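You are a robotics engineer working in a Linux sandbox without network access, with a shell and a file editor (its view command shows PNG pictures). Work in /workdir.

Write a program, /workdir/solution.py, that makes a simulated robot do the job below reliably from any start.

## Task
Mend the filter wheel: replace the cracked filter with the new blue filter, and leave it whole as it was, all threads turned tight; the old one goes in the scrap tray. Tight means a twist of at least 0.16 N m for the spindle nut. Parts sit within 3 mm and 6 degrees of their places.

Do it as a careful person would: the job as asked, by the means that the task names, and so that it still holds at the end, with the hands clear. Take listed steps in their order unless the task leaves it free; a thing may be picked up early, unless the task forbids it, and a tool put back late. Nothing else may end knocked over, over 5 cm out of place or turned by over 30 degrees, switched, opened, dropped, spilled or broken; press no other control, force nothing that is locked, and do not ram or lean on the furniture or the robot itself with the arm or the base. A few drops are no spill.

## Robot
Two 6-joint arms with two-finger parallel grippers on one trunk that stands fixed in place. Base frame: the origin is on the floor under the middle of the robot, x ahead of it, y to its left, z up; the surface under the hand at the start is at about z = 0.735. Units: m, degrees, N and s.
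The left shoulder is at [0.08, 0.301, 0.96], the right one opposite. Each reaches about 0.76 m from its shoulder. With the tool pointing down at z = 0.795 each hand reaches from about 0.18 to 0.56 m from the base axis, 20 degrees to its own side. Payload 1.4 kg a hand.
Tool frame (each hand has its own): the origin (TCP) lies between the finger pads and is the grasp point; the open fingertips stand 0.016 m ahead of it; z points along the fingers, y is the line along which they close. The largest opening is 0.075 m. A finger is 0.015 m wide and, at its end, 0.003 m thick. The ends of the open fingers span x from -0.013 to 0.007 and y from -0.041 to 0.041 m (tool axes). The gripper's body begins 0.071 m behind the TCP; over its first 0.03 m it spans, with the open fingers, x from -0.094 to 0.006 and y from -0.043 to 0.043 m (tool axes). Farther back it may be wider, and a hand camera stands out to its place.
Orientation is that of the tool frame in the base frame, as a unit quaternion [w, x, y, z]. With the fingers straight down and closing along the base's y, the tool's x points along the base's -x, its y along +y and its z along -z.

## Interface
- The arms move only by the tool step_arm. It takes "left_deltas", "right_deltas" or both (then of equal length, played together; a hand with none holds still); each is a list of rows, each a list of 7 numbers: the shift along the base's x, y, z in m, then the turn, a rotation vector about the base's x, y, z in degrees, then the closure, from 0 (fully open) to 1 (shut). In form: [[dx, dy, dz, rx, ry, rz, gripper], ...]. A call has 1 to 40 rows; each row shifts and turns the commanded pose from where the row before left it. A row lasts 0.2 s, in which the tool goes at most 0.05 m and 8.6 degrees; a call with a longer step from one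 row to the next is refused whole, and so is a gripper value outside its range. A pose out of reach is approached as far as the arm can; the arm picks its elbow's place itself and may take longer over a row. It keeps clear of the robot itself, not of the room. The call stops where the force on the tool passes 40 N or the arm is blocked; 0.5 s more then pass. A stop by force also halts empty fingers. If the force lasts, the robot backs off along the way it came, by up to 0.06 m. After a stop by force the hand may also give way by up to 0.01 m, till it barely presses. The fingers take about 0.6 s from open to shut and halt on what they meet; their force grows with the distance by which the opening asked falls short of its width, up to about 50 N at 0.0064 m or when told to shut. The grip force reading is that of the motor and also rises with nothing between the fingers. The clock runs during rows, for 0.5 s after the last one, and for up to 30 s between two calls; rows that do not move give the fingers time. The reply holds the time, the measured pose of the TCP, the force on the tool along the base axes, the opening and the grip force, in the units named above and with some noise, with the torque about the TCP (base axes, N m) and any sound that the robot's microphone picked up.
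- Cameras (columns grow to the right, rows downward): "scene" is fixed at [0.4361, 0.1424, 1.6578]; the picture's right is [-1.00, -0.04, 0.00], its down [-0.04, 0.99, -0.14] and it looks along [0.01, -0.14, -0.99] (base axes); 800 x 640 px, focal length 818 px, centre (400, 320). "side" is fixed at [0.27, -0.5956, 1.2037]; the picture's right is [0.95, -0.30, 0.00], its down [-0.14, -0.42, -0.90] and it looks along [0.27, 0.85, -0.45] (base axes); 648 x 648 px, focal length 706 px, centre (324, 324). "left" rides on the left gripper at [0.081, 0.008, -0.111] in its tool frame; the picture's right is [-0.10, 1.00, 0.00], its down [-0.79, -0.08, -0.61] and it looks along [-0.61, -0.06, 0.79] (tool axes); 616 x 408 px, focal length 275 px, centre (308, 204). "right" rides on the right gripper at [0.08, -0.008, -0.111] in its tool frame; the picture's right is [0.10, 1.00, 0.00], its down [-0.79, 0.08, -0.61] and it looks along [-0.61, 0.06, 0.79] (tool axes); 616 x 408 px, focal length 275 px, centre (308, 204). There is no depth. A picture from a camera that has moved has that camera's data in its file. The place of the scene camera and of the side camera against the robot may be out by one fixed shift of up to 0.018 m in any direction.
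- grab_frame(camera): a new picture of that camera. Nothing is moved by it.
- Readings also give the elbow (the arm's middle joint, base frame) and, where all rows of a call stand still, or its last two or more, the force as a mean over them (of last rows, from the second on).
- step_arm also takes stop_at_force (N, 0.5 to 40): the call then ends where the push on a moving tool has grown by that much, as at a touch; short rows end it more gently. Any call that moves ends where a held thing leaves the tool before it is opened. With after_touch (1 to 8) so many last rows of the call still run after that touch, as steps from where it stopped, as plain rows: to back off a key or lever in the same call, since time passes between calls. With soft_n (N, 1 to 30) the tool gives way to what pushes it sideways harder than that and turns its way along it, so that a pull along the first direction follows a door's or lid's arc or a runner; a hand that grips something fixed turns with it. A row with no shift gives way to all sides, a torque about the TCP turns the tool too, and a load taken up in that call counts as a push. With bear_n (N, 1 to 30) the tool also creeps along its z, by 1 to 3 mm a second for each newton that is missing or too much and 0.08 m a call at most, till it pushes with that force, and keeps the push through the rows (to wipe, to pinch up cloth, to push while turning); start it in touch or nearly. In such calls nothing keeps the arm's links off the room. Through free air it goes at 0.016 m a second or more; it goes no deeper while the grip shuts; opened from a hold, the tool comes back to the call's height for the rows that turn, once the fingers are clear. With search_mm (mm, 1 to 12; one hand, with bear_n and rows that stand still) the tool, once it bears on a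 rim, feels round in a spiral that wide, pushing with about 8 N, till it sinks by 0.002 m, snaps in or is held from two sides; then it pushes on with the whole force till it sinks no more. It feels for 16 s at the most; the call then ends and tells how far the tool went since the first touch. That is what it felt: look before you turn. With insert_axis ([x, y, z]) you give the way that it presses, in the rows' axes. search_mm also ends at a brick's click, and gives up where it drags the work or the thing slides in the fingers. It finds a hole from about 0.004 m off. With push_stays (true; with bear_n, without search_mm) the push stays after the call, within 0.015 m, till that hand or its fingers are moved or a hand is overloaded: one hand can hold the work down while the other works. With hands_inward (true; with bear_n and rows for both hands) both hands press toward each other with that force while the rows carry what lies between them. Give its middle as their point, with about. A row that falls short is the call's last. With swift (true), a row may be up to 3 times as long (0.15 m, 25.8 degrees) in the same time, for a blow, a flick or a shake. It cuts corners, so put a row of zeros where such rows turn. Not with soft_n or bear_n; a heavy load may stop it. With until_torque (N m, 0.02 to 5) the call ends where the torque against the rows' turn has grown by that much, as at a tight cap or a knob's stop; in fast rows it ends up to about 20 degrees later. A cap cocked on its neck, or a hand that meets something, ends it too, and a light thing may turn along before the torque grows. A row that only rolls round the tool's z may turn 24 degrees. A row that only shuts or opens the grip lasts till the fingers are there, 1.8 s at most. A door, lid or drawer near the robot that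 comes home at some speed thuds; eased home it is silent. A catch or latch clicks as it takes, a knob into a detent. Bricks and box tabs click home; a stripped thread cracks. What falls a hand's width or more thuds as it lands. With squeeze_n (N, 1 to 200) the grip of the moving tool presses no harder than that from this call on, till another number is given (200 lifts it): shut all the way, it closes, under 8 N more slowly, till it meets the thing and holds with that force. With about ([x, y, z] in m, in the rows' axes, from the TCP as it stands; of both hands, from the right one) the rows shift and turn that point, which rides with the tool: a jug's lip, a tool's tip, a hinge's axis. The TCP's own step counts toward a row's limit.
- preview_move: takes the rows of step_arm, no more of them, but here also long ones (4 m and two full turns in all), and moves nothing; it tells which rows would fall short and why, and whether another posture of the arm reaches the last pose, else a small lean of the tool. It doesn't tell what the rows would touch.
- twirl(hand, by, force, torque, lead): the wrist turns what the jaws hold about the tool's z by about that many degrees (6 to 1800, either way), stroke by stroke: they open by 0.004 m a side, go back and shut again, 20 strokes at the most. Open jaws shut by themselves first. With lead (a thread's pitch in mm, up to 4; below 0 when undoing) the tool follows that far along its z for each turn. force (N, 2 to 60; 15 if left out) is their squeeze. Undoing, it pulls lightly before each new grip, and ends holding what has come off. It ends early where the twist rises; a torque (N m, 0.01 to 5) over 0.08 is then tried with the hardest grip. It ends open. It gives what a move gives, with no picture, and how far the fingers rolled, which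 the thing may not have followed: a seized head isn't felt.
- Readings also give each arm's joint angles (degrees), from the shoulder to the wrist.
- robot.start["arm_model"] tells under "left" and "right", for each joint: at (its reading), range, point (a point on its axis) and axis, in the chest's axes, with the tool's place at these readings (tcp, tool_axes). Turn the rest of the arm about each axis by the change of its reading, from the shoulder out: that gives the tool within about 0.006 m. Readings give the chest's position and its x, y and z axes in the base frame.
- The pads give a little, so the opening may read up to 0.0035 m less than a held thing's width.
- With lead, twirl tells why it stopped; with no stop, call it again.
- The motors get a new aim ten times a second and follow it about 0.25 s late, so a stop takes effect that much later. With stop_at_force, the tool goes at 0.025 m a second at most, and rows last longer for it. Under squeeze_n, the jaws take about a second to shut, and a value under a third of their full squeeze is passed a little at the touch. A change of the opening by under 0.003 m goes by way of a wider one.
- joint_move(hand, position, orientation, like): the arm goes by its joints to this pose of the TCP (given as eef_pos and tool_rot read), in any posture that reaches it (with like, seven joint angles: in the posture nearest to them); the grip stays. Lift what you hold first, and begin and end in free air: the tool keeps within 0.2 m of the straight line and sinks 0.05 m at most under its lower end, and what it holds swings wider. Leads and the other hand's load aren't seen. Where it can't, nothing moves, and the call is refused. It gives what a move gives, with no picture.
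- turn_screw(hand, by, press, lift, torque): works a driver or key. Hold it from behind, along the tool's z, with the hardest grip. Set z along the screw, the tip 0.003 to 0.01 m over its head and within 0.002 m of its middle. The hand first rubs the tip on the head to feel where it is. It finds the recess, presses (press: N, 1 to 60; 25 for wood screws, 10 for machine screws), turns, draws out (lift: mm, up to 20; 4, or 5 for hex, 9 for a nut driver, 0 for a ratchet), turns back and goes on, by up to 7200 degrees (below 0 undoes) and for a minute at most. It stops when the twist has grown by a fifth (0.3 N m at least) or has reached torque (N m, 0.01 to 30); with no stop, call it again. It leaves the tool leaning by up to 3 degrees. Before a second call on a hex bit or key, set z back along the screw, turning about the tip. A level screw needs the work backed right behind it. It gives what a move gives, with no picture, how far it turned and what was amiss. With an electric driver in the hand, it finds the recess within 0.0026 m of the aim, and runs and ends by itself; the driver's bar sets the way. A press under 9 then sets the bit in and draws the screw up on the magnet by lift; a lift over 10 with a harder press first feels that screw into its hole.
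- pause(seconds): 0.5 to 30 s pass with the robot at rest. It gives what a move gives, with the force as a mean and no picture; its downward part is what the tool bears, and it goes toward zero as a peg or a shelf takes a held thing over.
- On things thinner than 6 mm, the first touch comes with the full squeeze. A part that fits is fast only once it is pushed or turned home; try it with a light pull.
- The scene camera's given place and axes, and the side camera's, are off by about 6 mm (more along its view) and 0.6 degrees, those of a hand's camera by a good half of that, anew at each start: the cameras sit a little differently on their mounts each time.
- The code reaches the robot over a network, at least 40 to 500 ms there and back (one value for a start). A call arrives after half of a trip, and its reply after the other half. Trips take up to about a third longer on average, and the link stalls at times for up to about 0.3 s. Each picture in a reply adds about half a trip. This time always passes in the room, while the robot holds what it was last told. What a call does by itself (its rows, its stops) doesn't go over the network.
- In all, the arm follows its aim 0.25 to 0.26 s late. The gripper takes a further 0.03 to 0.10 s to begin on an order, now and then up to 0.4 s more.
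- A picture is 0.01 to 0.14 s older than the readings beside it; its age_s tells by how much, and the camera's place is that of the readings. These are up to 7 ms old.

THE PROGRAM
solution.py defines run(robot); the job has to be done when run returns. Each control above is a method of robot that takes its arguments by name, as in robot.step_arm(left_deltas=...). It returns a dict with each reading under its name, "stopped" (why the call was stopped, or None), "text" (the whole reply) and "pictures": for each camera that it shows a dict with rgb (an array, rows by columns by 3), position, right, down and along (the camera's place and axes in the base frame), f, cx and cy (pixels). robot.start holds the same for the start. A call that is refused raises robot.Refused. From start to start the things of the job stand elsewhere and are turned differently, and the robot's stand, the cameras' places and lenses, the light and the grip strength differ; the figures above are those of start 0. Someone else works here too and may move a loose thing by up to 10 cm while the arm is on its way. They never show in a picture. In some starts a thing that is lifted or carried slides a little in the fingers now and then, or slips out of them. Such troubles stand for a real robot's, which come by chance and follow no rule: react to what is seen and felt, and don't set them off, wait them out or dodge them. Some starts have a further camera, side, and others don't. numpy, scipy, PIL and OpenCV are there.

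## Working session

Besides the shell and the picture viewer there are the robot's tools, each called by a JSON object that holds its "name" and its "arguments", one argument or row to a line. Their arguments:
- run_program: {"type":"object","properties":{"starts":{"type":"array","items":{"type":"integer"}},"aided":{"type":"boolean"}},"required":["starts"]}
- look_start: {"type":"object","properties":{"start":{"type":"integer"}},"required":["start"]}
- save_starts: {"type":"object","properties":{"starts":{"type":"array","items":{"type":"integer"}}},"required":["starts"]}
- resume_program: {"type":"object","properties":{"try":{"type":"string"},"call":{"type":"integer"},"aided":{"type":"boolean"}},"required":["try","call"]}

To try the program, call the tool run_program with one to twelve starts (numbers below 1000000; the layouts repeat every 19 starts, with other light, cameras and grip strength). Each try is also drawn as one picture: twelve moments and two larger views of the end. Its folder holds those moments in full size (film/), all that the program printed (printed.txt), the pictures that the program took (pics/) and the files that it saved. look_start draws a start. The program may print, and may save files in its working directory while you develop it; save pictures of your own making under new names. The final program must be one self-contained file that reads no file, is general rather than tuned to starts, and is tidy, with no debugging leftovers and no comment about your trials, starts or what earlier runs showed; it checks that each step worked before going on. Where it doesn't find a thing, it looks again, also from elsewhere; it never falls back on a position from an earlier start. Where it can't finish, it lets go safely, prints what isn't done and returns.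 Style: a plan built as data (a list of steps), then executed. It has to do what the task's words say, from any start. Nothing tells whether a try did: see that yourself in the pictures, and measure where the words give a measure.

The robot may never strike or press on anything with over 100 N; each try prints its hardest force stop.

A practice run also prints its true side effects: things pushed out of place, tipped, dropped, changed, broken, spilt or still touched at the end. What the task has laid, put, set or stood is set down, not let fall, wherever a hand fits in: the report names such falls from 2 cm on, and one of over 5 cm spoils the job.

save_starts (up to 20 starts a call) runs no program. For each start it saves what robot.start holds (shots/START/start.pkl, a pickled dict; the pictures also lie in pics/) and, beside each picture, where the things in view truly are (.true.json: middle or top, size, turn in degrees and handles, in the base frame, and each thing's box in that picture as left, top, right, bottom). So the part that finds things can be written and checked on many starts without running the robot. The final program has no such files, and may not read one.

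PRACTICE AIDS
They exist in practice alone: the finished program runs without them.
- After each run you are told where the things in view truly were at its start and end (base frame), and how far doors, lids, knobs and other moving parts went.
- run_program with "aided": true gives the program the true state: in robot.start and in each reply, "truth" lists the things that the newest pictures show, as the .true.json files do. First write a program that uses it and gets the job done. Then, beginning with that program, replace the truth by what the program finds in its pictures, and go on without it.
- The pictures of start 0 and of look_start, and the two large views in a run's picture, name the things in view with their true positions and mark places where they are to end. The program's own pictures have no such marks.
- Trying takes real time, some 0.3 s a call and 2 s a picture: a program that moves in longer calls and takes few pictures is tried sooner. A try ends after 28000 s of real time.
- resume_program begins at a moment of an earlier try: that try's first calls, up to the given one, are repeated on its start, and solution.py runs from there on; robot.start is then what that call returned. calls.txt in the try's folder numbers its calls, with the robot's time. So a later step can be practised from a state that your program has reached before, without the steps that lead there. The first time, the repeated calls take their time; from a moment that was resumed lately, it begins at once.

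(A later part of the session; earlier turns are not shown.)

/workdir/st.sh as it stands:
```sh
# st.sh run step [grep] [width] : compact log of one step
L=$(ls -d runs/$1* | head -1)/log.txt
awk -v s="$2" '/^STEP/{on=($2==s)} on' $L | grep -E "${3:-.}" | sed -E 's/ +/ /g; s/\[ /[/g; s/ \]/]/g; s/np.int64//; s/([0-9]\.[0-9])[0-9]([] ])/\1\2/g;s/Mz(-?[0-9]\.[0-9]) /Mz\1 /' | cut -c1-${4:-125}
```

{"name": "run_program", "arguments": {
  "starts": [202,212,213,214,215,216,217,218,220,221,222,239],
  "aided": true
}}

```text
start 202: the program ran to its end; ended at 1151 s after 977 calls; force stops 0; side effects: none; picture: runs/043_start202/film.png
truly, at the start (base frame, m): filter module middle [0.537, 0.092, 0.786], turned -91.0 degrees; blue filter middle [0.541, -0.088, 0.744], turned 133.0 degrees; baffle ring middle [0.492, 0.093, 0.786], turned -91.0 degrees; teal filter middle [0.514, 0.054, 0.776], turned -91.0 degrees; baffle ring middle [0.514, 0.054, 0.786], turned -91.0 degrees; baffle ring middle [0.559, 0.053, 0.786], turned -91.0 degrees; yellow filter middle [0.582, 0.092, 0.776], turned -91.0 degrees; baffle ring middle [0.582, 0.092, 0.786], turned -91.0 degrees; red filter middle [0.56, 0.131, 0.776], turned -91.0 degrees; baffle ring middle [0.56, 0.131, 0.786], turned -91.0 degrees; purple filter middle [0.515, 0.132, 0.776], turned -91.0 degrees; baffle ring middle [0.515, 0.132, 0.786], turned -91.0 degrees; wheel cover middle [0.537, 0.092, 0.801], turned -91.0 degrees; belt pulley middle [0.537, 0.092, 0.818], turned -91.0 degrees; spindle nut middle [0.537, 0.092, 0.834], turned -91.0 degrees; cracked filter middle [0.492, 0.093, 0.776], turned -91.0 degrees
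truly, at the end (base frame, m): filter module middle [0.537, 0.092, 0.786], turned -91.0 degrees; blue filter middle [0.492, 0.093, 0.776], turned 133.0 degrees; baffle ring middle [0.492, 0.093, 0.786], turned -91.0 degrees; teal filter middle [0.514, 0.054, 0.776], turned -91.0 degrees; baffle ring middle [0.514, 0.054, 0.786], turned -91.0 degrees; green filter middle [0.559, 0.053, 0.776], turned -91.0 degrees; baffle ring middle [0.559, 0.053, 0.786], turned -91.0 degrees; yellow filter middle [0.582, 0.092, 0.776], turned -91.0 degrees; baffle ring middle [0.582, 0.092, 0.786], turned -91.0 degrees; red filter middle [0.56, 0.131, 0.776], turned -91.0 degrees; baffle ring middle [0.56, 0.131, 0.786], turned -91.0 degrees; purple filter middle [0.515, 0.131, 0.776], turned -91.0 degrees; baffle ring middle [0.515, 0.131, 0.786], turned -91.0 degrees; wheel cover middle [0.538, 0.093, 0.801], turned -91.0 degrees; belt pulley middle [0.537, 0.092, 0.818], turned -78.0 degrees; spindle nut middle [0.537, 0.092, 0.834], turned -2.0 degrees
solution.py:468: RuntimeWarning: invalid value encountered in arccos
  elbow = np.arccos((span ** 2 - UPPER_ARM ** 2 - FOREARM ** 2) / (2 * UPPER_ARM * FOREARM))
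tilted []
Done t=1151 calls=977 pics=230

start 212: the program ran to its end; ended at 1050 s after 873 calls; force stops 0; side effects: none; picture: runs/043_start212/film.png
truly, at the start (base frame, m): filter module middle [0.531, 0.198, 0.786], turned -142.0 degrees; blue filter middle [0.496, -0.033, 0.744], turned -43.0 degrees; baffle ring middle [0.503, 0.233, 0.786], turned -142.0 degrees; teal filter middle [0.486, 0.191, 0.776], turned -142.0 degrees; baffle ring middle [0.486, 0.191, 0.786], turned -142.0 degrees; green filter middle [0.514, 0.156, 0.776], turned -142.0 degrees; baffle ring middle [0.514, 0.156, 0.786], turned -142.0 degrees; yellow filter middle [0.559, 0.162, 0.776], turned -142.0 degrees; baffle ring middle [0.559, 0.162, 0.786], turned -142.0 degrees; red filter middle [0.575, 0.204, 0.776], turned -142.0 degrees; baffle ring middle [0.575, 0.204, 0.786], turned -142.0 degrees; purple filter middle [0.548, 0.239, 0.776], turned -142.0 degrees; baffle ring middle [0.548, 0.239, 0.786], turned -142.0 degrees; wheel cover middle [0.531, 0.198, 0.801], turned -142.0 degrees; belt pulley middle [0.531, 0.198, 0.818], turned -142.0 degrees; spindle nut middle [0.531, 0.198, 0.834], turned -142.0 degrees
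truly, at the end (base frame, m): filter module middle [0.531, 0.197, 0.786], turned -142.0 degrees; blue filter middle [0.503, 0.232, 0.776], turned -44.0 degrees; baffle ring middle [0.503, 0.232, 0.786], turned -142.0 degrees; teal filter middle [0.486, 0.191, 0.776], turned -142.0 degrees; baffle ring middle [0.487, 0.191, 0.786], turned -142.0 degrees; green filter middle [0.514, 0.156, 0.776], turned -142.0 degrees; baffle ring middle [0.514, 0.156, 0.786], turned -142.0 degrees; yellow filter middle [0.559, 0.162, 0.776], turned -142.0 degrees; baffle ring middle [0.559, 0.162, 0.786], turned -142.0 degrees; red filter middle [0.575, 0.204, 0.776], turned -142.0 degrees; baffle ring middle [0.575, 0.204, 0.786], turned -142.0 degrees; purple filter middle [0.547, 0.239, 0.776], turned -142.0 degrees; baffle ring middle [0.547, 0.239, 0.786], turned -142.0 degrees; wheel cover middle [0.532, 0.198, 0.801], turned -142.0 degrees; belt pulley middle [0.531, 0.197, 0.818], turned -103.0 degrees; spindle nut middle [0.531, 0.197, 0.834], turned -32.0 degrees
tilted []
Done t=1050 calls=873 pics=218

start 213: the program ran to its end; ended at 1256 s after 938 calls; force stops 0; side effects: none; picture: runs/043_start213/film.png
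truly, at the start (base frame, m): filter module middle [0.539, 0.208, 0.786], turned -97.0 degrees; blue filter middle [0.534, 0.041, 0.744], turned 63.0 degrees; baffle ring middle [0.494, 0.214, 0.786], turned -97.0 degrees; teal filter middle [0.511, 0.172, 0.776], turned -97.0 degrees; baffle ring middle [0.511, 0.172, 0.786], turned -97.0 degrees; green filter middle [0.556, 0.166, 0.776], turned -97.0 degrees; baffle ring middle [0.556, 0.166, 0.786], turned -97.0 degrees; yellow filter middle [0.583, 0.202, 0.776], turned -97.0 degrees; baffle ring middle [0.583, 0.202, 0.786], turned -97.0 degrees; red filter middle [0.566, 0.244, 0.776], turned -97.0 degrees; baffle ring middle [0.566, 0.244, 0.786], turned -97.0 degrees; purple filter middle [0.521, 0.249, 0.776], turned -97.0 degrees; baffle ring middle [0.521, 0.249, 0.786], turned -97.0 degrees; wheel cover middle [0.539, 0.208, 0.801], turned -97.0 degrees; belt pulley middle [0.539, 0.208, 0.818], turned -97.0 degrees; spindle nut middle [0.539, 0.208, 0.834], turned -97.0 degrees
truly, at the end (base frame, m): filter module middle [0.539, 0.208, 0.786], turned -97.0 degrees; blue filter middle [0.494, 0.214, 0.776], turned 63.0 degrees; baffle ring middle [0.494, 0.214, 0.786], turned -69.0 degrees; teal filter middle [0.511, 0.172, 0.776], turned -97.0 degrees; baffle ring middle [0.511, 0.172, 0.786], turned -97.0 degrees; green filter middle [0.556, 0.166, 0.776], turned -97.0 degrees; baffle ring middle [0.555, 0.167, 0.786], turned -97.0 degrees; yellow filter middle [0.583, 0.202, 0.776], turned -97.0 degrees; baffle ring middle [0.583, 0.202, 0.786], turned -97.0 degrees; red filter middle [0.566, 0.244, 0.776], turned -97.0 degrees; baffle ring middle [0.565, 0.243, 0.786], turned -97.0 degrees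; purple filter middle [0.522, 0.25, 0.776], turned -99.0 degrees; baffle ring middle [0.522, 0.25, 0.786], turned -98.0 degrees; wheel cover middle [0.539, 0.207, 0.801], turned -97.0 degrees; belt pulley middle [0.538, 0.208, 0.818], turned -96.0 degrees; spindle nut middle [0.539, 0.208, 0.834], turned 6.0 degrees
fit wheel cover: the wheel cover has moved
fit wheel cover: the wheel cover slipped out of the fingers
tilted []
Done t=1256 calls=938 pics=234

start 214: the program ran to its end; ended at 1564 s after 1019 calls; force stops 0; side effects: none; picture: runs/043_start214/film.png
truly, at the start (base frame, m): filter module middle [0.541, 0.162, 0.786], turned -86.0 degrees; blue filter middle [0.76, 0.084, 0.744], turned 83.0 degrees; baffle ring middle [0.496, 0.159, 0.786], turned -86.0 degrees; teal filter middle [0.521, 0.121, 0.776], turned -86.0 degrees; baffle ring middle [0.521, 0.121, 0.786], turned -86.0 degrees; green filter middle [0.566, 0.124, 0.776], turned -86.0 degrees; baffle ring middle [0.566, 0.124, 0.786], turned -86.0 degrees; yellow filter middle [0.586, 0.165, 0.776], turned -86.0 degrees; baffle ring middle [0.586, 0.165, 0.786], turned -86.0 degrees; red filter middle [0.561, 0.202, 0.776], turned -86.0 degrees; baffle ring middle [0.561, 0.202, 0.786], turned -86.0 degrees; purple filter middle [0.516, 0.199, 0.776], turned -86.0 degrees; baffle ring middle [0.516, 0.199, 0.786], turned -86.0 degrees; wheel cover middle [0.541, 0.162, 0.801], turned -86.0 degrees; belt pulley middle [0.541, 0.162, 0.818], turned -86.0 degrees; spindle nut middle [0.541, 0.162, 0.834], turned -86.0 degrees
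truly, at the end (base frame, m): filter module middle [0.541, 0.162, 0.786], turned -86.0 degrees; blue filter middle [0.497, 0.159, 0.776], turned 143.0 degrees; baffle ring middle [0.497, 0.159, 0.786], turned -167.0 degrees; teal filter middle [0.521, 0.121, 0.776], turned -86.0 degrees; baffle ring middle [0.521, 0.122, 0.786], turned -86.0 degrees; green filter middle [0.566, 0.124, 0.776], turned -87.0 degrees; baffle ring middle [0.566, 0.124, 0.786], turned -87.0 degrees; yellow filter middle [0.586, 0.165, 0.776], turned -86.0 degrees; baffle ring middle [0.586, 0.165, 0.786], turned -86.0 degrees; red filter middle [0.561, 0.202, 0.776], turned -86.0 degrees; baffle ring middle [0.561, 0.201, 0.786], turned -86.0 degrees; purple filter middle [0.516, 0.199, 0.776], turned -86.0 degrees; baffle ring middle [0.516, 0.198, 0.786], turned -86.0 degrees; wheel cover middle [0.541, 0.161, 0.801], turned -86.0 degrees; belt pulley middle [0.541, 0.161, 0.818], turned -84.0 degrees; spindle nut middle [0.541, 0.162, 0.834], turned -11.0 degrees
tilted []
Done t=1564 calls=1019 pics=227

start 215: the program ran to its end; ended at 1514 s after 1050 calls; force stops 0; side effects: none; picture: runs/043_start215/film.png
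truly, at the start (base frame, m): filter module middle [0.545, 0.126, 0.786], turned -77.0 degrees; blue filter middle [0.541, -0.026, 0.744], turned 30.0 degrees; baffle ring middle [0.502, 0.116, 0.786], turned -77.0 degrees; teal filter middle [0.532, 0.083, 0.776], turned -77.0 degrees; baffle ring middle [0.532, 0.083, 0.786], turned -77.0 degrees; green filter middle [0.576, 0.093, 0.776], turned -77.0 degrees; baffle ring middle [0.576, 0.093, 0.786], turned -77.0 degrees; yellow filter middle [0.589, 0.136, 0.776], turned -77.0 degrees; baffle ring middle [0.589, 0.136, 0.786], turned -77.0 degrees; red filter middle [0.558, 0.169, 0.776], turned -77.0 degrees; baffle ring middle [0.558, 0.169, 0.786], turned -77.0 degrees; purple filter middle [0.515, 0.159, 0.776], turned -77.0 degrees; baffle ring middle [0.515, 0.159, 0.786], turned -77.0 degrees; wheel cover middle [0.545, 0.126, 0.801], turned -77.0 degrees; belt pulley middle [0.545, 0.126, 0.818], turned -77.0 degrees; spindle nut middle [0.545, 0.126, 0.834], turned -77.0 degrees
truly, at the end (base frame, m): filter module middle [0.545, 0.126, 0.786], turned -77.0 degrees; blue filter middle [0.501, 0.115, 0.776], turned 55.0 degrees; baffle ring middle [0.501, 0.115, 0.786], turned -78.0 degrees; teal filter middle [0.532, 0.083, 0.776], turned -77.0 degrees; baffle ring middle [0.532, 0.083, 0.786], turned -77.0 degrees; green filter middle [0.576, 0.093, 0.776], turned -77.0 degrees; baffle ring middle [0.576, 0.094, 0.786], turned -77.0 degrees; yellow filter middle [0.589, 0.136, 0.776], turned -77.0 degrees; baffle ring middle [0.589, 0.136, 0.786], turned -77.0 degrees; red filter middle [0.558, 0.169, 0.776], turned -77.0 degrees; baffle ring middle [0.558, 0.168, 0.786], turned -77.0 degrees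; purple filter middle [0.515, 0.159, 0.776], turned -77.0 degrees; baffle ring middle [0.515, 0.158, 0.786], turned -77.0 degrees; wheel cover middle [0.546, 0.125, 0.801], turned -76.0 degrees; belt pulley middle [0.546, 0.126, 0.818], turned -49.0 degrees; spindle nut middle [0.545, 0.126, 0.834], turned -7.0 degrees
set aside wheel cover: the wheel cover slipped out of the fingers
tilted []
Done t=1513 calls=1050 pics=261

start 216: the program ran to its end; ended at 1111 s after 820 calls; force stops 0; side effects: none; picture: runs/043_start216/film.png
truly, at the start (base frame, m): filter module middle [0.528, 0.209, 0.786], turned -24.0 degrees; blue filter middle [0.381, 0.11, 0.744], turned 146.0 degrees; baffle ring middle [0.51, 0.167, 0.786], turned -24.0 degrees; teal filter middle [0.555, 0.172, 0.776], turned -24.0 degrees; baffle ring middle [0.555, 0.172, 0.786], turned -24.0 degrees; green filter middle [0.573, 0.213, 0.776], turned -24.0 degrees; baffle ring middle [0.573, 0.213, 0.786], turned -24.0 degrees; yellow filter middle [0.547, 0.25, 0.776], turned -24.0 degrees; baffle ring middle [0.547, 0.25, 0.786], turned -24.0 degrees; red filter middle [0.502, 0.245, 0.776], turned -24.0 degrees; baffle ring middle [0.502, 0.245, 0.786], turned -24.0 degrees; purple filter middle [0.484, 0.204, 0.776], turned -24.0 degrees; baffle ring middle [0.484, 0.204, 0.786], turned -24.0 degrees; wheel cover middle [0.528, 0.209, 0.801], turned -24.0 degrees; belt pulley middle [0.528, 0.209, 0.818], turned -24.0 degrees; spindle nut middle [0.528, 0.209, 0.834], turned -24.0 degrees
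truly, at the end (base frame, m): filter module middle [0.528, 0.209, 0.786], turned -24.0 degrees; blue filter middle [0.51, 0.168, 0.776], turned 146.0 degrees; baffle ring middle [0.51, 0.168, 0.786], turned -24.0 degrees; teal filter middle [0.555, 0.172, 0.776], turned -24.0 degrees; baffle ring middle [0.555, 0.173, 0.786], turned -24.0 degrees; green filter middle [0.573, 0.214, 0.776], turned -24.0 degrees; baffle ring middle [0.573, 0.214, 0.786], turned -24.0 degrees; yellow filter middle [0.547, 0.25, 0.776], turned -24.0 degrees; baffle ring middle [0.547, 0.25, 0.786], turned -24.0 degrees; red filter middle [0.502, 0.245, 0.776], turned -24.0 degrees; baffle ring middle [0.502, 0.245, 0.786], turned -24.0 degrees; purple filter middle [0.484, 0.204, 0.776], turned -24.0 degrees; baffle ring middle [0.484, 0.204, 0.786], turned -24.0 degrees; wheel cover middle [0.529, 0.208, 0.801], turned -24.0 degrees; belt pulley middle [0.528, 0.208, 0.818], turned 16.0 degrees; spindle nut middle [0.528, 0.209, 0.834], turned 94.0 degrees
fit spindle nut: the spindle nut has moved
tilted []
Done t=1110 calls=820 pics=199

start 217: the program ran to its end; ended at 1174 s after 900 calls; force stops 0; side effects: none; picture: runs/043_start217/film.png
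truly, at the start (base frame, m): filter module middle [0.495, 0.144, 0.786], turned -87.0 degrees; blue filter middle [0.54, -0.018, 0.744], turned 46.0 degrees; baffle ring middle [0.45, 0.141, 0.786], turned -87.0 degrees; teal filter middle [0.475, 0.103, 0.776], turned -87.0 degrees; baffle ring middle [0.475, 0.103, 0.786], turned -87.0 degrees; green filter middle [0.52, 0.106, 0.776], turned -87.0 degrees; baffle ring middle [0.52, 0.106, 0.786], turned -87.0 degrees; yellow filter middle [0.54, 0.146, 0.776], turned -87.0 degrees; baffle ring middle [0.54, 0.146, 0.786], turned -87.0 degrees; red filter middle [0.516, 0.184, 0.776], turned -87.0 degrees; baffle ring middle [0.516, 0.184, 0.786], turned -87.0 degrees; purple filter middle [0.471, 0.181, 0.776], turned -87.0 degrees; baffle ring middle [0.471, 0.181, 0.786], turned -87.0 degrees; wheel cover middle [0.495, 0.144, 0.801], turned -87.0 degrees; belt pulley middle [0.495, 0.144, 0.818], turned -87.0 degrees; spindle nut middle [0.495, 0.144, 0.834], turned -87.0 degrees
truly, at the end (base frame, m): filter module middle [0.495, 0.144, 0.786], turned -87.0 degrees; blue filter middle [0.45, 0.141, 0.776], turned 45.0 degrees; baffle ring middle [0.45, 0.141, 0.786], turned -88.0 degrees; teal filter middle [0.475, 0.103, 0.776], turned -87.0 degrees; baffle ring middle [0.475, 0.103, 0.786], turned -87.0 degrees; green filter middle [0.519, 0.106, 0.776], turned -87.0 degrees; baffle ring middle [0.519, 0.106, 0.786], turned -87.0 degrees; yellow filter middle [0.54, 0.146, 0.776], turned -87.0 degrees; baffle ring middle [0.54, 0.146, 0.786], turned -87.0 degrees; red filter middle [0.516, 0.183, 0.776], turned -87.0 degrees; baffle ring middle [0.516, 0.183, 0.786], turned -87.0 degrees; purple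 filter middle [0.471, 0.181, 0.776], turned -87.0 degrees; baffle ring middle [0.471, 0.181, 0.786], turned -87.0 degrees; wheel cover middle [0.495, 0.143, 0.801], turned -87.0 degrees; belt pulley middle [0.495, 0.143, 0.818], turned -86.0 degrees; spindle nut middle [0.495, 0.144, 0.834], turned 26.0 degrees
tilted []
Done t=1174 calls=900 pics=215

start 218: the program ran to its end; ended at 1493 s after 995 calls; force stops 0; side effects: none; picture: runs/043_start218/film.png
truly, at the start (base frame, m): filter module middle [0.539, 0.185, 0.786], turned -87.0 degrees; blue filter middle [0.689, -0.205, 0.744], turned 105.0 degrees; baffle ring middle [0.494, 0.183, 0.786], turned -87.0 degrees; teal filter middle [0.519, 0.145, 0.776], turned -87.0 degrees; baffle ring middle [0.519, 0.145, 0.786], turned -87.0 degrees; green filter middle [0.564, 0.147, 0.776], turned -87.0 degrees; baffle ring middle [0.564, 0.147, 0.786], turned -87.0 degrees; yellow filter middle [0.584, 0.187, 0.776], turned -87.0 degrees; baffle ring middle [0.584, 0.187, 0.786], turned -87.0 degrees; red filter middle [0.56, 0.225, 0.776], turned -87.0 degrees; baffle ring middle [0.56, 0.225, 0.786], turned -87.0 degrees; purple filter middle [0.515, 0.223, 0.776], turned -87.0 degrees; baffle ring middle [0.515, 0.223, 0.786], turned -87.0 degrees; wheel cover middle [0.539, 0.185, 0.801], turned -87.0 degrees; belt pulley middle [0.539, 0.185, 0.818], turned -87.0 degrees; spindle nut middle [0.539, 0.185, 0.834], turned -87.0 degrees
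truly, at the end (base frame, m): filter module middle [0.539, 0.185, 0.786], turned -87.0 degrees; blue filter middle [0.494, 0.183, 0.776], turned 175.0 degrees; baffle ring middle [0.494, 0.183, 0.786], turned -87.0 degrees; teal filter middle [0.519, 0.145, 0.776], turned -87.0 degrees; baffle ring middle [0.519, 0.145, 0.786], turned -87.0 degrees; green filter middle [0.564, 0.147, 0.776], turned -87.0 degrees; baffle ring middle [0.564, 0.148, 0.786], turned -87.0 degrees; yellow filter middle [0.584, 0.188, 0.776], turned -87.0 degrees; baffle ring middle [0.584, 0.188, 0.786], turned -87.0 degrees; red filter middle [0.56, 0.225, 0.776], turned -87.0 degrees; baffle ring middle [0.559, 0.224, 0.786], turned -87.0 degrees; purple filter middle [0.515, 0.223, 0.776], turned -87.0 degrees; baffle ring middle [0.515, 0.223, 0.786], turned -87.0 degrees; wheel cover middle [0.54, 0.185, 0.801], turned -27.0 degrees; belt pulley middle [0.539, 0.185, 0.818], turned -80.0 degrees; spindle nut middle [0.539, 0.185, 0.834], turned -17.0 degrees
scrap cracked filter: the cracked filter is not where it was
tilted []
Done t=1492 calls=995 pics=236

start 220: the program ran to its end; ended at 675 s after 409 calls; force stops 0; side effects: none; picture: runs/043_start220/film.png
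truly, at the start (base frame, m): filter module middle [0.511, 0.062, 0.786], turned -103.0 degrees; blue filter middle [0.552, -0.119, 0.744], turned -127.0 degrees; baffle ring middle [0.468, 0.072, 0.786], turned -103.0 degrees; teal filter middle [0.481, 0.029, 0.776], turned -103.0 degrees; baffle ring middle [0.481, 0.029, 0.786], turned -103.0 degrees; green filter middle [0.525, 0.019, 0.776], turned -103.0 degrees; baffle ring middle [0.525, 0.019, 0.786], turned -103.0 degrees; yellow filter middle [0.555, 0.052, 0.776], turned -103.0 degrees; baffle ring middle [0.555, 0.052, 0.786], turned -103.0 degrees; red filter middle [0.542, 0.095, 0.776], turned -103.0 degrees; baffle ring middle [0.542, 0.095, 0.786], turned -103.0 degrees; purple filter middle [0.498, 0.105, 0.776], turned -103.0 degrees; baffle ring middle [0.498, 0.105, 0.786], turned -103.0 degrees; wheel cover middle [0.511, 0.062, 0.801], turned -103.0 degrees; belt pulley middle [0.511, 0.062, 0.818], turned -103.0 degrees; spindle nut middle [0.511, 0.062, 0.834], turned -103.0 degrees
truly, at the end (base frame, m): filter module middle [0.511, 0.062, 0.786], turned -103.0 degrees; blue filter middle [0.552, -0.119, 0.744], turned -127.0 degrees; baffle ring middle [0.308, 0.428, 0.743], turned -103.0 degrees; teal filter middle [0.481, 0.029, 0.776], turned -103.0 degrees; baffle ring middle [0.481, 0.029, 0.786], turned -103.0 degrees; green filter middle [0.525, 0.019, 0.776], turned -103.0 degrees; baffle ring middle [0.524, 0.019, 0.786], turned -103.0 degrees; yellow filter middle [0.555, 0.052, 0.776], turned -103.0 degrees; baffle ring middle [0.555, 0.052, 0.786], turned -103.0 degrees; red filter middle [0.542, 0.095, 0.776], turned -103.0 degrees; baffle ring middle [0.542, 0.095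, 0.786], turned -103.0 degrees; purple filter middle [0.498, 0.105, 0.776], turned -103.0 degrees; baffle ring middle [0.498, 0.105, 0.786], turned -103.0 degrees; wheel cover middle [0.509, 0.392, 0.745], turned -103.0 degrees; belt pulley middle [0.412, 0.304, 0.742], turned -105.0 degrees; spindle nut middle [0.35, 0.363, 0.744], turned -31.0 degrees
scrap cracked filter: the cracked filter is out of reach
scrap cracked filter: the cracked filter is out of reach
scrap cracked filter: the cracked filter is out of reach
scrap cracked filter: the cracked filter is out of reach
scrap cracked filter: the cracked filter is out of reach
Not done from scrap cracked filter

start 221: the program ran to its end; ended at 1425 s after 962 calls; force stops 0; side effects: none; picture: runs/043_start221/film.png
truly, at the start (base frame, m): filter module middle [0.537, 0.092, 0.786], turned -91.0 degrees; blue filter middle [0.541, -0.088, 0.744], turned 133.0 degrees; baffle ring middle [0.492, 0.093, 0.786], turned -91.0 degrees; teal filter middle [0.514, 0.054, 0.776], turned -91.0 degrees; baffle ring middle [0.514, 0.054, 0.786], turned -91.0 degrees; green filter middle [0.559, 0.053, 0.776], turned -91.0 degrees; baffle ring middle [0.559, 0.053, 0.786], turned -91.0 degrees; yellow filter middle [0.582, 0.092, 0.776], turned -91.0 degrees; baffle ring middle [0.582, 0.092, 0.786], turned -91.0 degrees; red filter middle [0.56, 0.131, 0.776], turned -91.0 degrees; baffle ring middle [0.56, 0.131, 0.786], turned -91.0 degrees; purple filter middle [0.515, 0.132, 0.776], turned -91.0 degrees; baffle ring middle [0.515, 0.132, 0.786], turned -91.0 degrees; wheel cover middle [0.537, 0.092, 0.801], turned -91.0 degrees; belt pulley middle [0.537, 0.092, 0.818],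 turned -91.0 degrees; spindle nut middle [0.537, 0.092, 0.834], turned -91.0 degrees
truly, at the end (base frame, m): filter module middle [0.537, 0.092, 0.786], turned -91.0 degrees; blue filter middle [0.492, 0.093, 0.776], turned 133.0 degrees; baffle ring middle [0.491, 0.092, 0.786], turned -92.0 degrees; teal filter middle [0.514, 0.054, 0.776], turned -91.0 degrees; baffle ring middle [0.514, 0.054, 0.786], turned -91.0 degrees; green filter middle [0.559, 0.053, 0.776], turned -91.0 degrees; baffle ring middle [0.559, 0.054, 0.786], turned -91.0 degrees; yellow filter middle [0.582, 0.092, 0.776], turned -91.0 degrees; baffle ring middle [0.582, 0.092, 0.786], turned -91.0 degrees; red filter middle [0.56, 0.131, 0.776], turned -91.0 degrees; baffle ring middle [0.56, 0.131, 0.786], turned -91.0 degrees; purple filter middle [0.515, 0.131, 0.776], turned -91.0 degrees; baffle ring middle [0.515, 0.131, 0.786], turned -91.0 degrees; wheel cover middle [0.537, 0.092, 0.801], turned -91.0 degrees; belt pulley middle [0.537, 0.092, 0.818], turned -90.0 degrees; spindle nut middle [0.537, 0.092, 0.834], turned -2.0 degrees
scrap cracked filter: the cracked filter has moved
tilted []
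Done t=1424 calls=962 pics=217

start 222: the program ran to its end; ended at 1108 s after 837 calls; force stops 0; side effects: none; picture: runs/043_start222/film.png
truly, at the start (base frame, m): filter module middle [0.51, 0.287, 0.786], turned -144.0 degrees; blue filter middle [0.499, -0.011, 0.744], turned -99.0 degrees; baffle ring middle [0.483, 0.323, 0.786], turned -144.0 degrees; teal filter middle [0.465, 0.282, 0.776], turned -144.0 degrees; baffle ring middle [0.465, 0.282, 0.786], turned -144.0 degrees; green filter middle [0.492, 0.246, 0.776], turned -144.0 degrees; baffle ring middle [0.492, 0.246, 0.786], turned -144.0 degrees; yellow filter middle [0.536, 0.251, 0.776], turned -144.0 degrees; baffle ring middle [0.536, 0.251, 0.786], turned -144.0 degrees; red filter middle [0.555, 0.292, 0.776], turned -144.0 degrees; baffle ring middle [0.555, 0.292, 0.786], turned -144.0 degrees; purple filter middle [0.528, 0.328, 0.776], turned -144.0 degrees; baffle ring middle [0.528, 0.328, 0.786], turned -144.0 degrees; wheel cover middle [0.51, 0.287, 0.801], turned -144.0 degrees; belt pulley middle [0.51, 0.287, 0.818], turned -144.0 degrees; spindle nut middle [0.51, 0.287, 0.834], turned -144.0 degrees
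truly, at the end (base frame, m): filter module middle [0.51, 0.287, 0.786], turned -144.0 degrees; blue filter middle [0.483, 0.324, 0.776], turned -99.0 degrees; baffle ring middle [0.483, 0.324, 0.786], turned -144.0 degrees; teal filter middle [0.465, 0.282, 0.776], turned -144.0 degrees; baffle ring middle [0.466, 0.282, 0.786], turned -144.0 degrees; green filter middle [0.491, 0.246, 0.776], turned -144.0 degrees; baffle ring middle [0.492, 0.246, 0.786], turned -144.0 degrees; yellow filter middle [0.536, 0.251, 0.776], turned -144.0 degrees; baffle ring middle [0.536, 0.251, 0.786], turned -144.0 degrees; red filter middle [0.554, 0.292, 0.776], turned -144.0 degrees; baffle ring middle [0.554, 0.292, 0.786], turned -144.0 degrees; purple filter middle [0.528, 0.328, 0.776], turned -144.0 degrees; baffle ring middle [0.528, 0.328, 0.786], turned -144.0 degrees; wheel cover middle [0.51, 0.287, 0.801], turned -144.0 degrees; belt pulley middle [0.51, 0.287, 0.818], turned -143.0 degrees; spindle nut middle [0.51, 0.287, 0.834], turned -54.0 degrees
tilted []
Done t=1108 calls=837 pics=198

start 239: the program ran to its end; ended at 622 s after 405 calls; force stops 0; side effects: none; picture: runs/043_start239/film.png
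truly, at the start (base frame, m): filter module middle [0.511, 0.062, 0.786], turned -103.0 degrees; blue filter middle [0.552, -0.119, 0.744], turned -127.0 degrees; baffle ring middle [0.468, 0.072, 0.786], turned -103.0 degrees; teal filter middle [0.481, 0.029, 0.776], turned -103.0 degrees; baffle ring middle [0.481, 0.029, 0.786], turned -103.0 degrees; baffle ring middle [0.525, 0.02, 0.786], turned -103.0 degrees; yellow filter middle [0.555, 0.053, 0.776], turned -103.0 degrees; baffle ring middle [0.555, 0.053, 0.786], turned -103.0 degrees; red filter middle [0.542, 0.096, 0.776], turned -103.0 degrees; baffle ring middle [0.542, 0.095, 0.786], turned -103.0 degrees; purple filter middle [0.498, 0.105, 0.776], turned -103.0 degrees; baffle ring middle [0.498, 0.105, 0.786], turned -103.0 degrees; wheel cover middle [0.511, 0.062, 0.801], turned -103.0 degrees; belt pulley middle [0.511, 0.062, 0.818], turned -103.0 degrees; spindle nut middle [0.511, 0.062, 0.834], turned -103.0 degrees; cracked filter middle [0.468, 0.072, 0.776], turned -103.0 degrees
truly, at the end (base frame, m): filter module middle [0.511, 0.063, 0.786], turned -103.0 degrees; blue filter middle [0.552, -0.119, 0.744], turned -127.0 degrees; baffle ring middle [0.42, 0.396, 0.743], turned -103.0 degrees; teal filter middle [0.481, 0.029, 0.776], turned -103.0 degrees; baffle ring middle [0.481, 0.03, 0.786], turned -103.0 degrees; green filter middle [0.525, 0.02, 0.776], turned -103.0 degrees; baffle ring middle [0.525, 0.02, 0.786], turned -103.0 degrees; yellow filter middle [0.555, 0.053, 0.776], turned -103.0 degrees; baffle ring middle [0.555, 0.053, 0.786], turned -103.0 degrees; red filter middle [0.542, 0.096, 0.776], turned -103.0 degrees; baffle ring middle [0.542, 0.095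, 0.786], turned -103.0 degrees; purple filter middle [0.498, 0.105, 0.776], turned -103.0 degrees; baffle ring middle [0.498, 0.105, 0.786], turned -103.0 degrees; wheel cover middle [0.345, 0.202, 0.745], turned -102.0 degrees; belt pulley middle [0.407, 0.308, 0.742], turned -103.0 degrees; spindle nut middle [0.341, 0.367, 0.744], turned -31.0 degrees
scrap cracked filter: the cracked filter is out of reach
scrap cracked filter: the cracked filter is out of reach
scrap cracked filter: the cracked filter is out of reach
scrap cracked filter: the cracked filter is out of reach
scrap cracked filter: the cracked filter is out of reach
Not done from scrap cracked filter
```

```bash
cd /workdir; for r in 043_start220 043_start239 039_start201; do echo $r; sh st.sh $r 0 "tray share" 150; sh st.sh $r 6 "choose" 150 | head -12 | sed 's/np.float64//'; done; sh st.sh 043_start218 4 "choose|travel|take_hold" 130 | head; sh st.sh 043_start218 9 "choose|travel|take_hold" 130 | head -12; sed -n 1,41p src/c_kin.py
```

```text
043_start220
 scrap tray share0.7 n94 tries2 at[0.7 -0.0 0.7]
 choose cracked filter [0.4 0.0]->[0.7 -0.0]: (inf, None) 3.0s
 choose cracked filter [0.4 0.0]->[0.3 -0.0]: ((4.542670310766303), ('left', (-10), 10)) 7.1s
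 choose cracked filter [0.3 -0.0]->[0.7 -0.0]: ((241.61249385038926), ('right', (70), 51)) 11.7s
 choose cracked filter [0.4 0.0]->[0.3 0.0]: ((4.516451551584678), ('left', (-10), 10)) 2.5s
 choose cracked filter [0.3 0.0]->[0.7 -0.0]: ((241.54830261095128), ('right', (70), 51)) 6.0s
 choose cracked filter [0.4 0.0]->[0.3 -0.0]: ((4.595440785597283), ('left', (-20), 19)) 2.0s
 choose cracked filter [0.3 -0.0]->[0.7 -0.0]: ((241.69444763073906), ('right', (80), 51)) 5.4s
 choose cracked filter [0.4 0.0]->[0.3 -0.0]: ((4.623702499875261), ('left', (-20), 19)) 3.1s
 choose cracked filter [0.3 -0.0]->[0.7 -0.0]: ((241.78406287043433), ('right', (80), 51)) 12.6s
 choose cracked filter [0.4 0.0]->[0.3 0.0]: ((4.565121311052758), ('left', (-10), 10)) 6.5s
 choose cracked filter [0.3 0.0]->[0.7 -0.0]: ((248.7345103348927), ('right', (80), 51)) 12.9s
 choose cracked filter [0.4 0.0]->[0.7 -0.0]: (inf, None) 3.5s
043_start239
 scrap tray share0.8 n99 tries1 at[0.7 -0.0 0.7]
 choose cracked filter [0.4 0.0]->[0.7 -0.0]: (inf, None) 1.7s
 choose cracked filter [0.4 0.0]->[0.3 -0.0]: ((4.5471243393724965), ('left', (-10), 10)) 1.9s
 choose cracked filter [0.3 -0.0]->[0.7 -0.0]: (inf, None) 4.2s
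 choose cracked filter [0.4 0.0]->[0.3 0.0]: ((4.520905580190871), ('left', (-10), 10)) 1.9s
 choose cracked filter [0.3 0.0]->[0.7 -0.0]: (inf, None) 5.5s
 choose cracked filter [0.4 0.0]->[0.3 -0.0]: ((4.594207105171675), ('left', (-20), 19)) 2.4s
 choose cracked filter [0.3 -0.0]->[0.7 -0.0]: (inf, None) 6.5s
 choose cracked filter [0.4 0.0]->[0.3 -0.0]: ((4.622468819449653), ('left', (-20), 19)) 1.7s
 choose cracked filter [0.3 -0.0]->[0.7 -0.0]: (inf, None) 4.4s
 choose cracked filter [0.4 0.0]->[0.3 0.0]: ((4.4766893222340425), ('left', (-10), 10)) 2.3s
 choose cracked filter [0.3 0.0]->[0.7 -0.0]: (inf, None) 10.0s
 choose cracked filter [0.4 0.0]->[0.7 -0.0]: (inf, None) 1.7s
039_start201
 scrap tray share0.9 n118 tries3 at[0.7 -0.0 0.6]
 choose cracked filter [0.4 0.0]->[0.7 -0.0]: (inf, None) 1.0s
 choose cracked filter [0.4 0.0]->[0.3 -0.0]: ((4.5402542832688315), ('left', (-20), 19)) 1.3s
 choose cracked filter [0.3 -0.0]->[0.7 -0.0]: ((188.95521901190926), ('right', (70), 51)) 2.7s
 choose cracked filter [0.4 0.0]->[0.3 -0.0]: ((4.579401992012815), ('left', (-20), 19)) 1.3s
 choose cracked filter [0.3 -0.0]->[0.7 -0.0]: ((189.00917618018156), ('right', (70), 51)) 2.4s
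 choose cracked filter [0.4 0.0]->[0.3 0.0]: ((4.5206673706734435), ('left', (-20), 19)) 1.3s
 choose cracked filter [0.3 0.0]->[0.7 -0.0]: ((189.00648768599174), ('right', (80), 51)) 2.9s
 choose cracked filter [0.4 0.0]->[0.3 -0.0]: ((4.599568207064975), ('left', (-20), 19)) 1.3s
 choose cracked filter [0.3 -0.0]->[0.7 -0.0]: ((189.8946204672925), ('right', (80), 51)) 2.8s
 choose cracked filter [0.4 0.0]->[0.3 -0.0]: ((4.6424349907726645), ('left', (-20), 19)) 1.3s
 choose cracked filter [0.3 -0.0]->[0.7 -0.0]: ((189.9653345182255), ('right', (80), 51)) 2.8s
 choose cracked filter [0.3 -0.0]->[0.7 -0.0]: ((188.95709771015854), ('right', (70), 51)) 2.6s
 choose wheel cover [0.5 0.1]->[0.3 0.5]: (np.float64(6.6325805737095935), ('left', (0), 19)) 1.8s
 323 t498 l travel n11 cmd[210.4 -110.9 82.9] got[208.2 -112.2 82.4] at[-2.0 1.3 136.4] y-0 l19 F[-7.3 1.9 -0.5] Mz-0.0 w54.8
 334 look#73 left take_hold
 fit take_hold share0.7 n117 d[-0.3 -0.5 0.4] turn[-0.0 0.2 0.]
 336 t518 l travel n17 cmd[-235.7 322.8 -28.1] got[-236.6 330.6 -25.4] at[-240.6 330.6 118.2] y40 l19 F[-1.5 -0.9 -0.1] Mz-0.0 w37
 337 t520 l travel n4 cmd[-0.6 1.1 -50.8] got[-0.6 0.0 -50.1] at[-241.2 330.6 68.1] y40 l19 F[0.2 0.2 0.7] Mz0.0 w37.6
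 choose wheel cover [0.2 0.5]->[0.5 0.1]: (np.float64(6.780889014707842), ('left', (-50), 22)) 1.2s
 637 t947 l travel n16 cmd[-193.3 335.4 -10.4] got[-198.3 346.6 -8.9] at[-245.1 345.5 83.] y-50 l22 F[-0.4 -0.5 0.3] Mz0.0 w54.6
 650 look#158 left take_hold
 fit take_hold share0.9 n294 d[0.1 -0.5 0.0] turn[0.7 0.2 -0.0]
 652 t963 l travel n2 cmd[-0.0 -0.0 19.9] got[-1.1 -0.4 18.9] at[-247.1 343.9 64.3] y-50 l22 F[0.7 -0.1 -2.8] Mz0.0 w37.4
 653 t968 l travel n18 cmd[240.6 -333.2 89.9] got[243.8 -342.3 92.7] at[-3.2 1.5 157.0] y-30 l22 F[-7.2 1.3 -2.8] Mz-0.0 w37.4
# ---------------------------------------------------------------- reach

ARM_FOOT = {"left": np.array([0.06, 0.3, 0.96]), "right": np.array([0.06, -0.3, 0.96])}
UPPER_ARM, FOREARM, FOREARM_KINK = 0.264, 0.2523, 13.76


def joint_slack(side, tool):
    """Degrees left to the nearest joint limit at this tool pose; negative out of reach.
    A nearly straight elbow counts as a limit, since the readings go astray there."""
    wrist = carry(tool, WRIST) - ARM_FOOT[side]
    out = unit(wrist * (1, 1, 0))
    across = np.cross(UP, out)
    fingers = tool[:3, 2]
    link = unit(fingers - (fingers @ across) * across)
    reach = wrist - 0.074 * link - 0.02 * out
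    span = norm(reach)
    if span >= UPPER_ARM + FOREARM:
        return -1000 * (span - UPPER_ARM - FOREARM) - 10
    elbow = np.arccos((span ** 2 - UPPER_ARM ** 2 - FOREARM ** 2) / (2 * UPPER_ARM * FOREARM))
    shoulder = (np.arctan2(reach @ out, reach[2])
                - np.arctan2(FOREARM * np.sin(elbow), UPPER_ARM + FOREARM * np.cos(elbow)))
    pitch = np.degrees(np.arctan2(link @ out, link[2]) - shoulder - elbow) - FOREARM_KINK
    roll = np.degrees(np.arccos(np.clip(tool[:3, 0] @ np.cross(across, link), -1, 1)))
    return min(88 - abs(wrap(pitch)), 118 - roll, (np.degrees(elbow) - 18) / 2, 161 - np.degrees(elbow))


def joint_lines(side, tool):
    """A point on each joint's axis, and that axis, from the shoulder to the wrist."""
    foot, fingers = ARM_FOOT[side], tool[:3, 2]
    wrist = carry(tool, WRIST)
    out = unit((wrist - foot) * (1, 1, 0))
    across = np.cross(UP, out)
    link = unit(fingers - (fingers @ across) * across)
    shoulder, knuckle = foot + 0.02 * out, wrist - 0.074 * link
    span = min(norm(knuckle - shoulder), UPPER_ARM + FOREARM - 1e-6)
    line = unit(knuckle - shoulder)
    along = (span ** 2 + UPPER_ARM ** 2 - FOREARM ** 2) / (2 * span)
    elbow = shoulder + along * line + np.sqrt(UPPER_ARM ** 2 - along ** 2) * np.cross(line, across)
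    return [(foot, UP), (shoulder, across), (elbow, across), (knuckle, across),
            (wrist, np.cross(across, link)), (wrist, fingers)]
```

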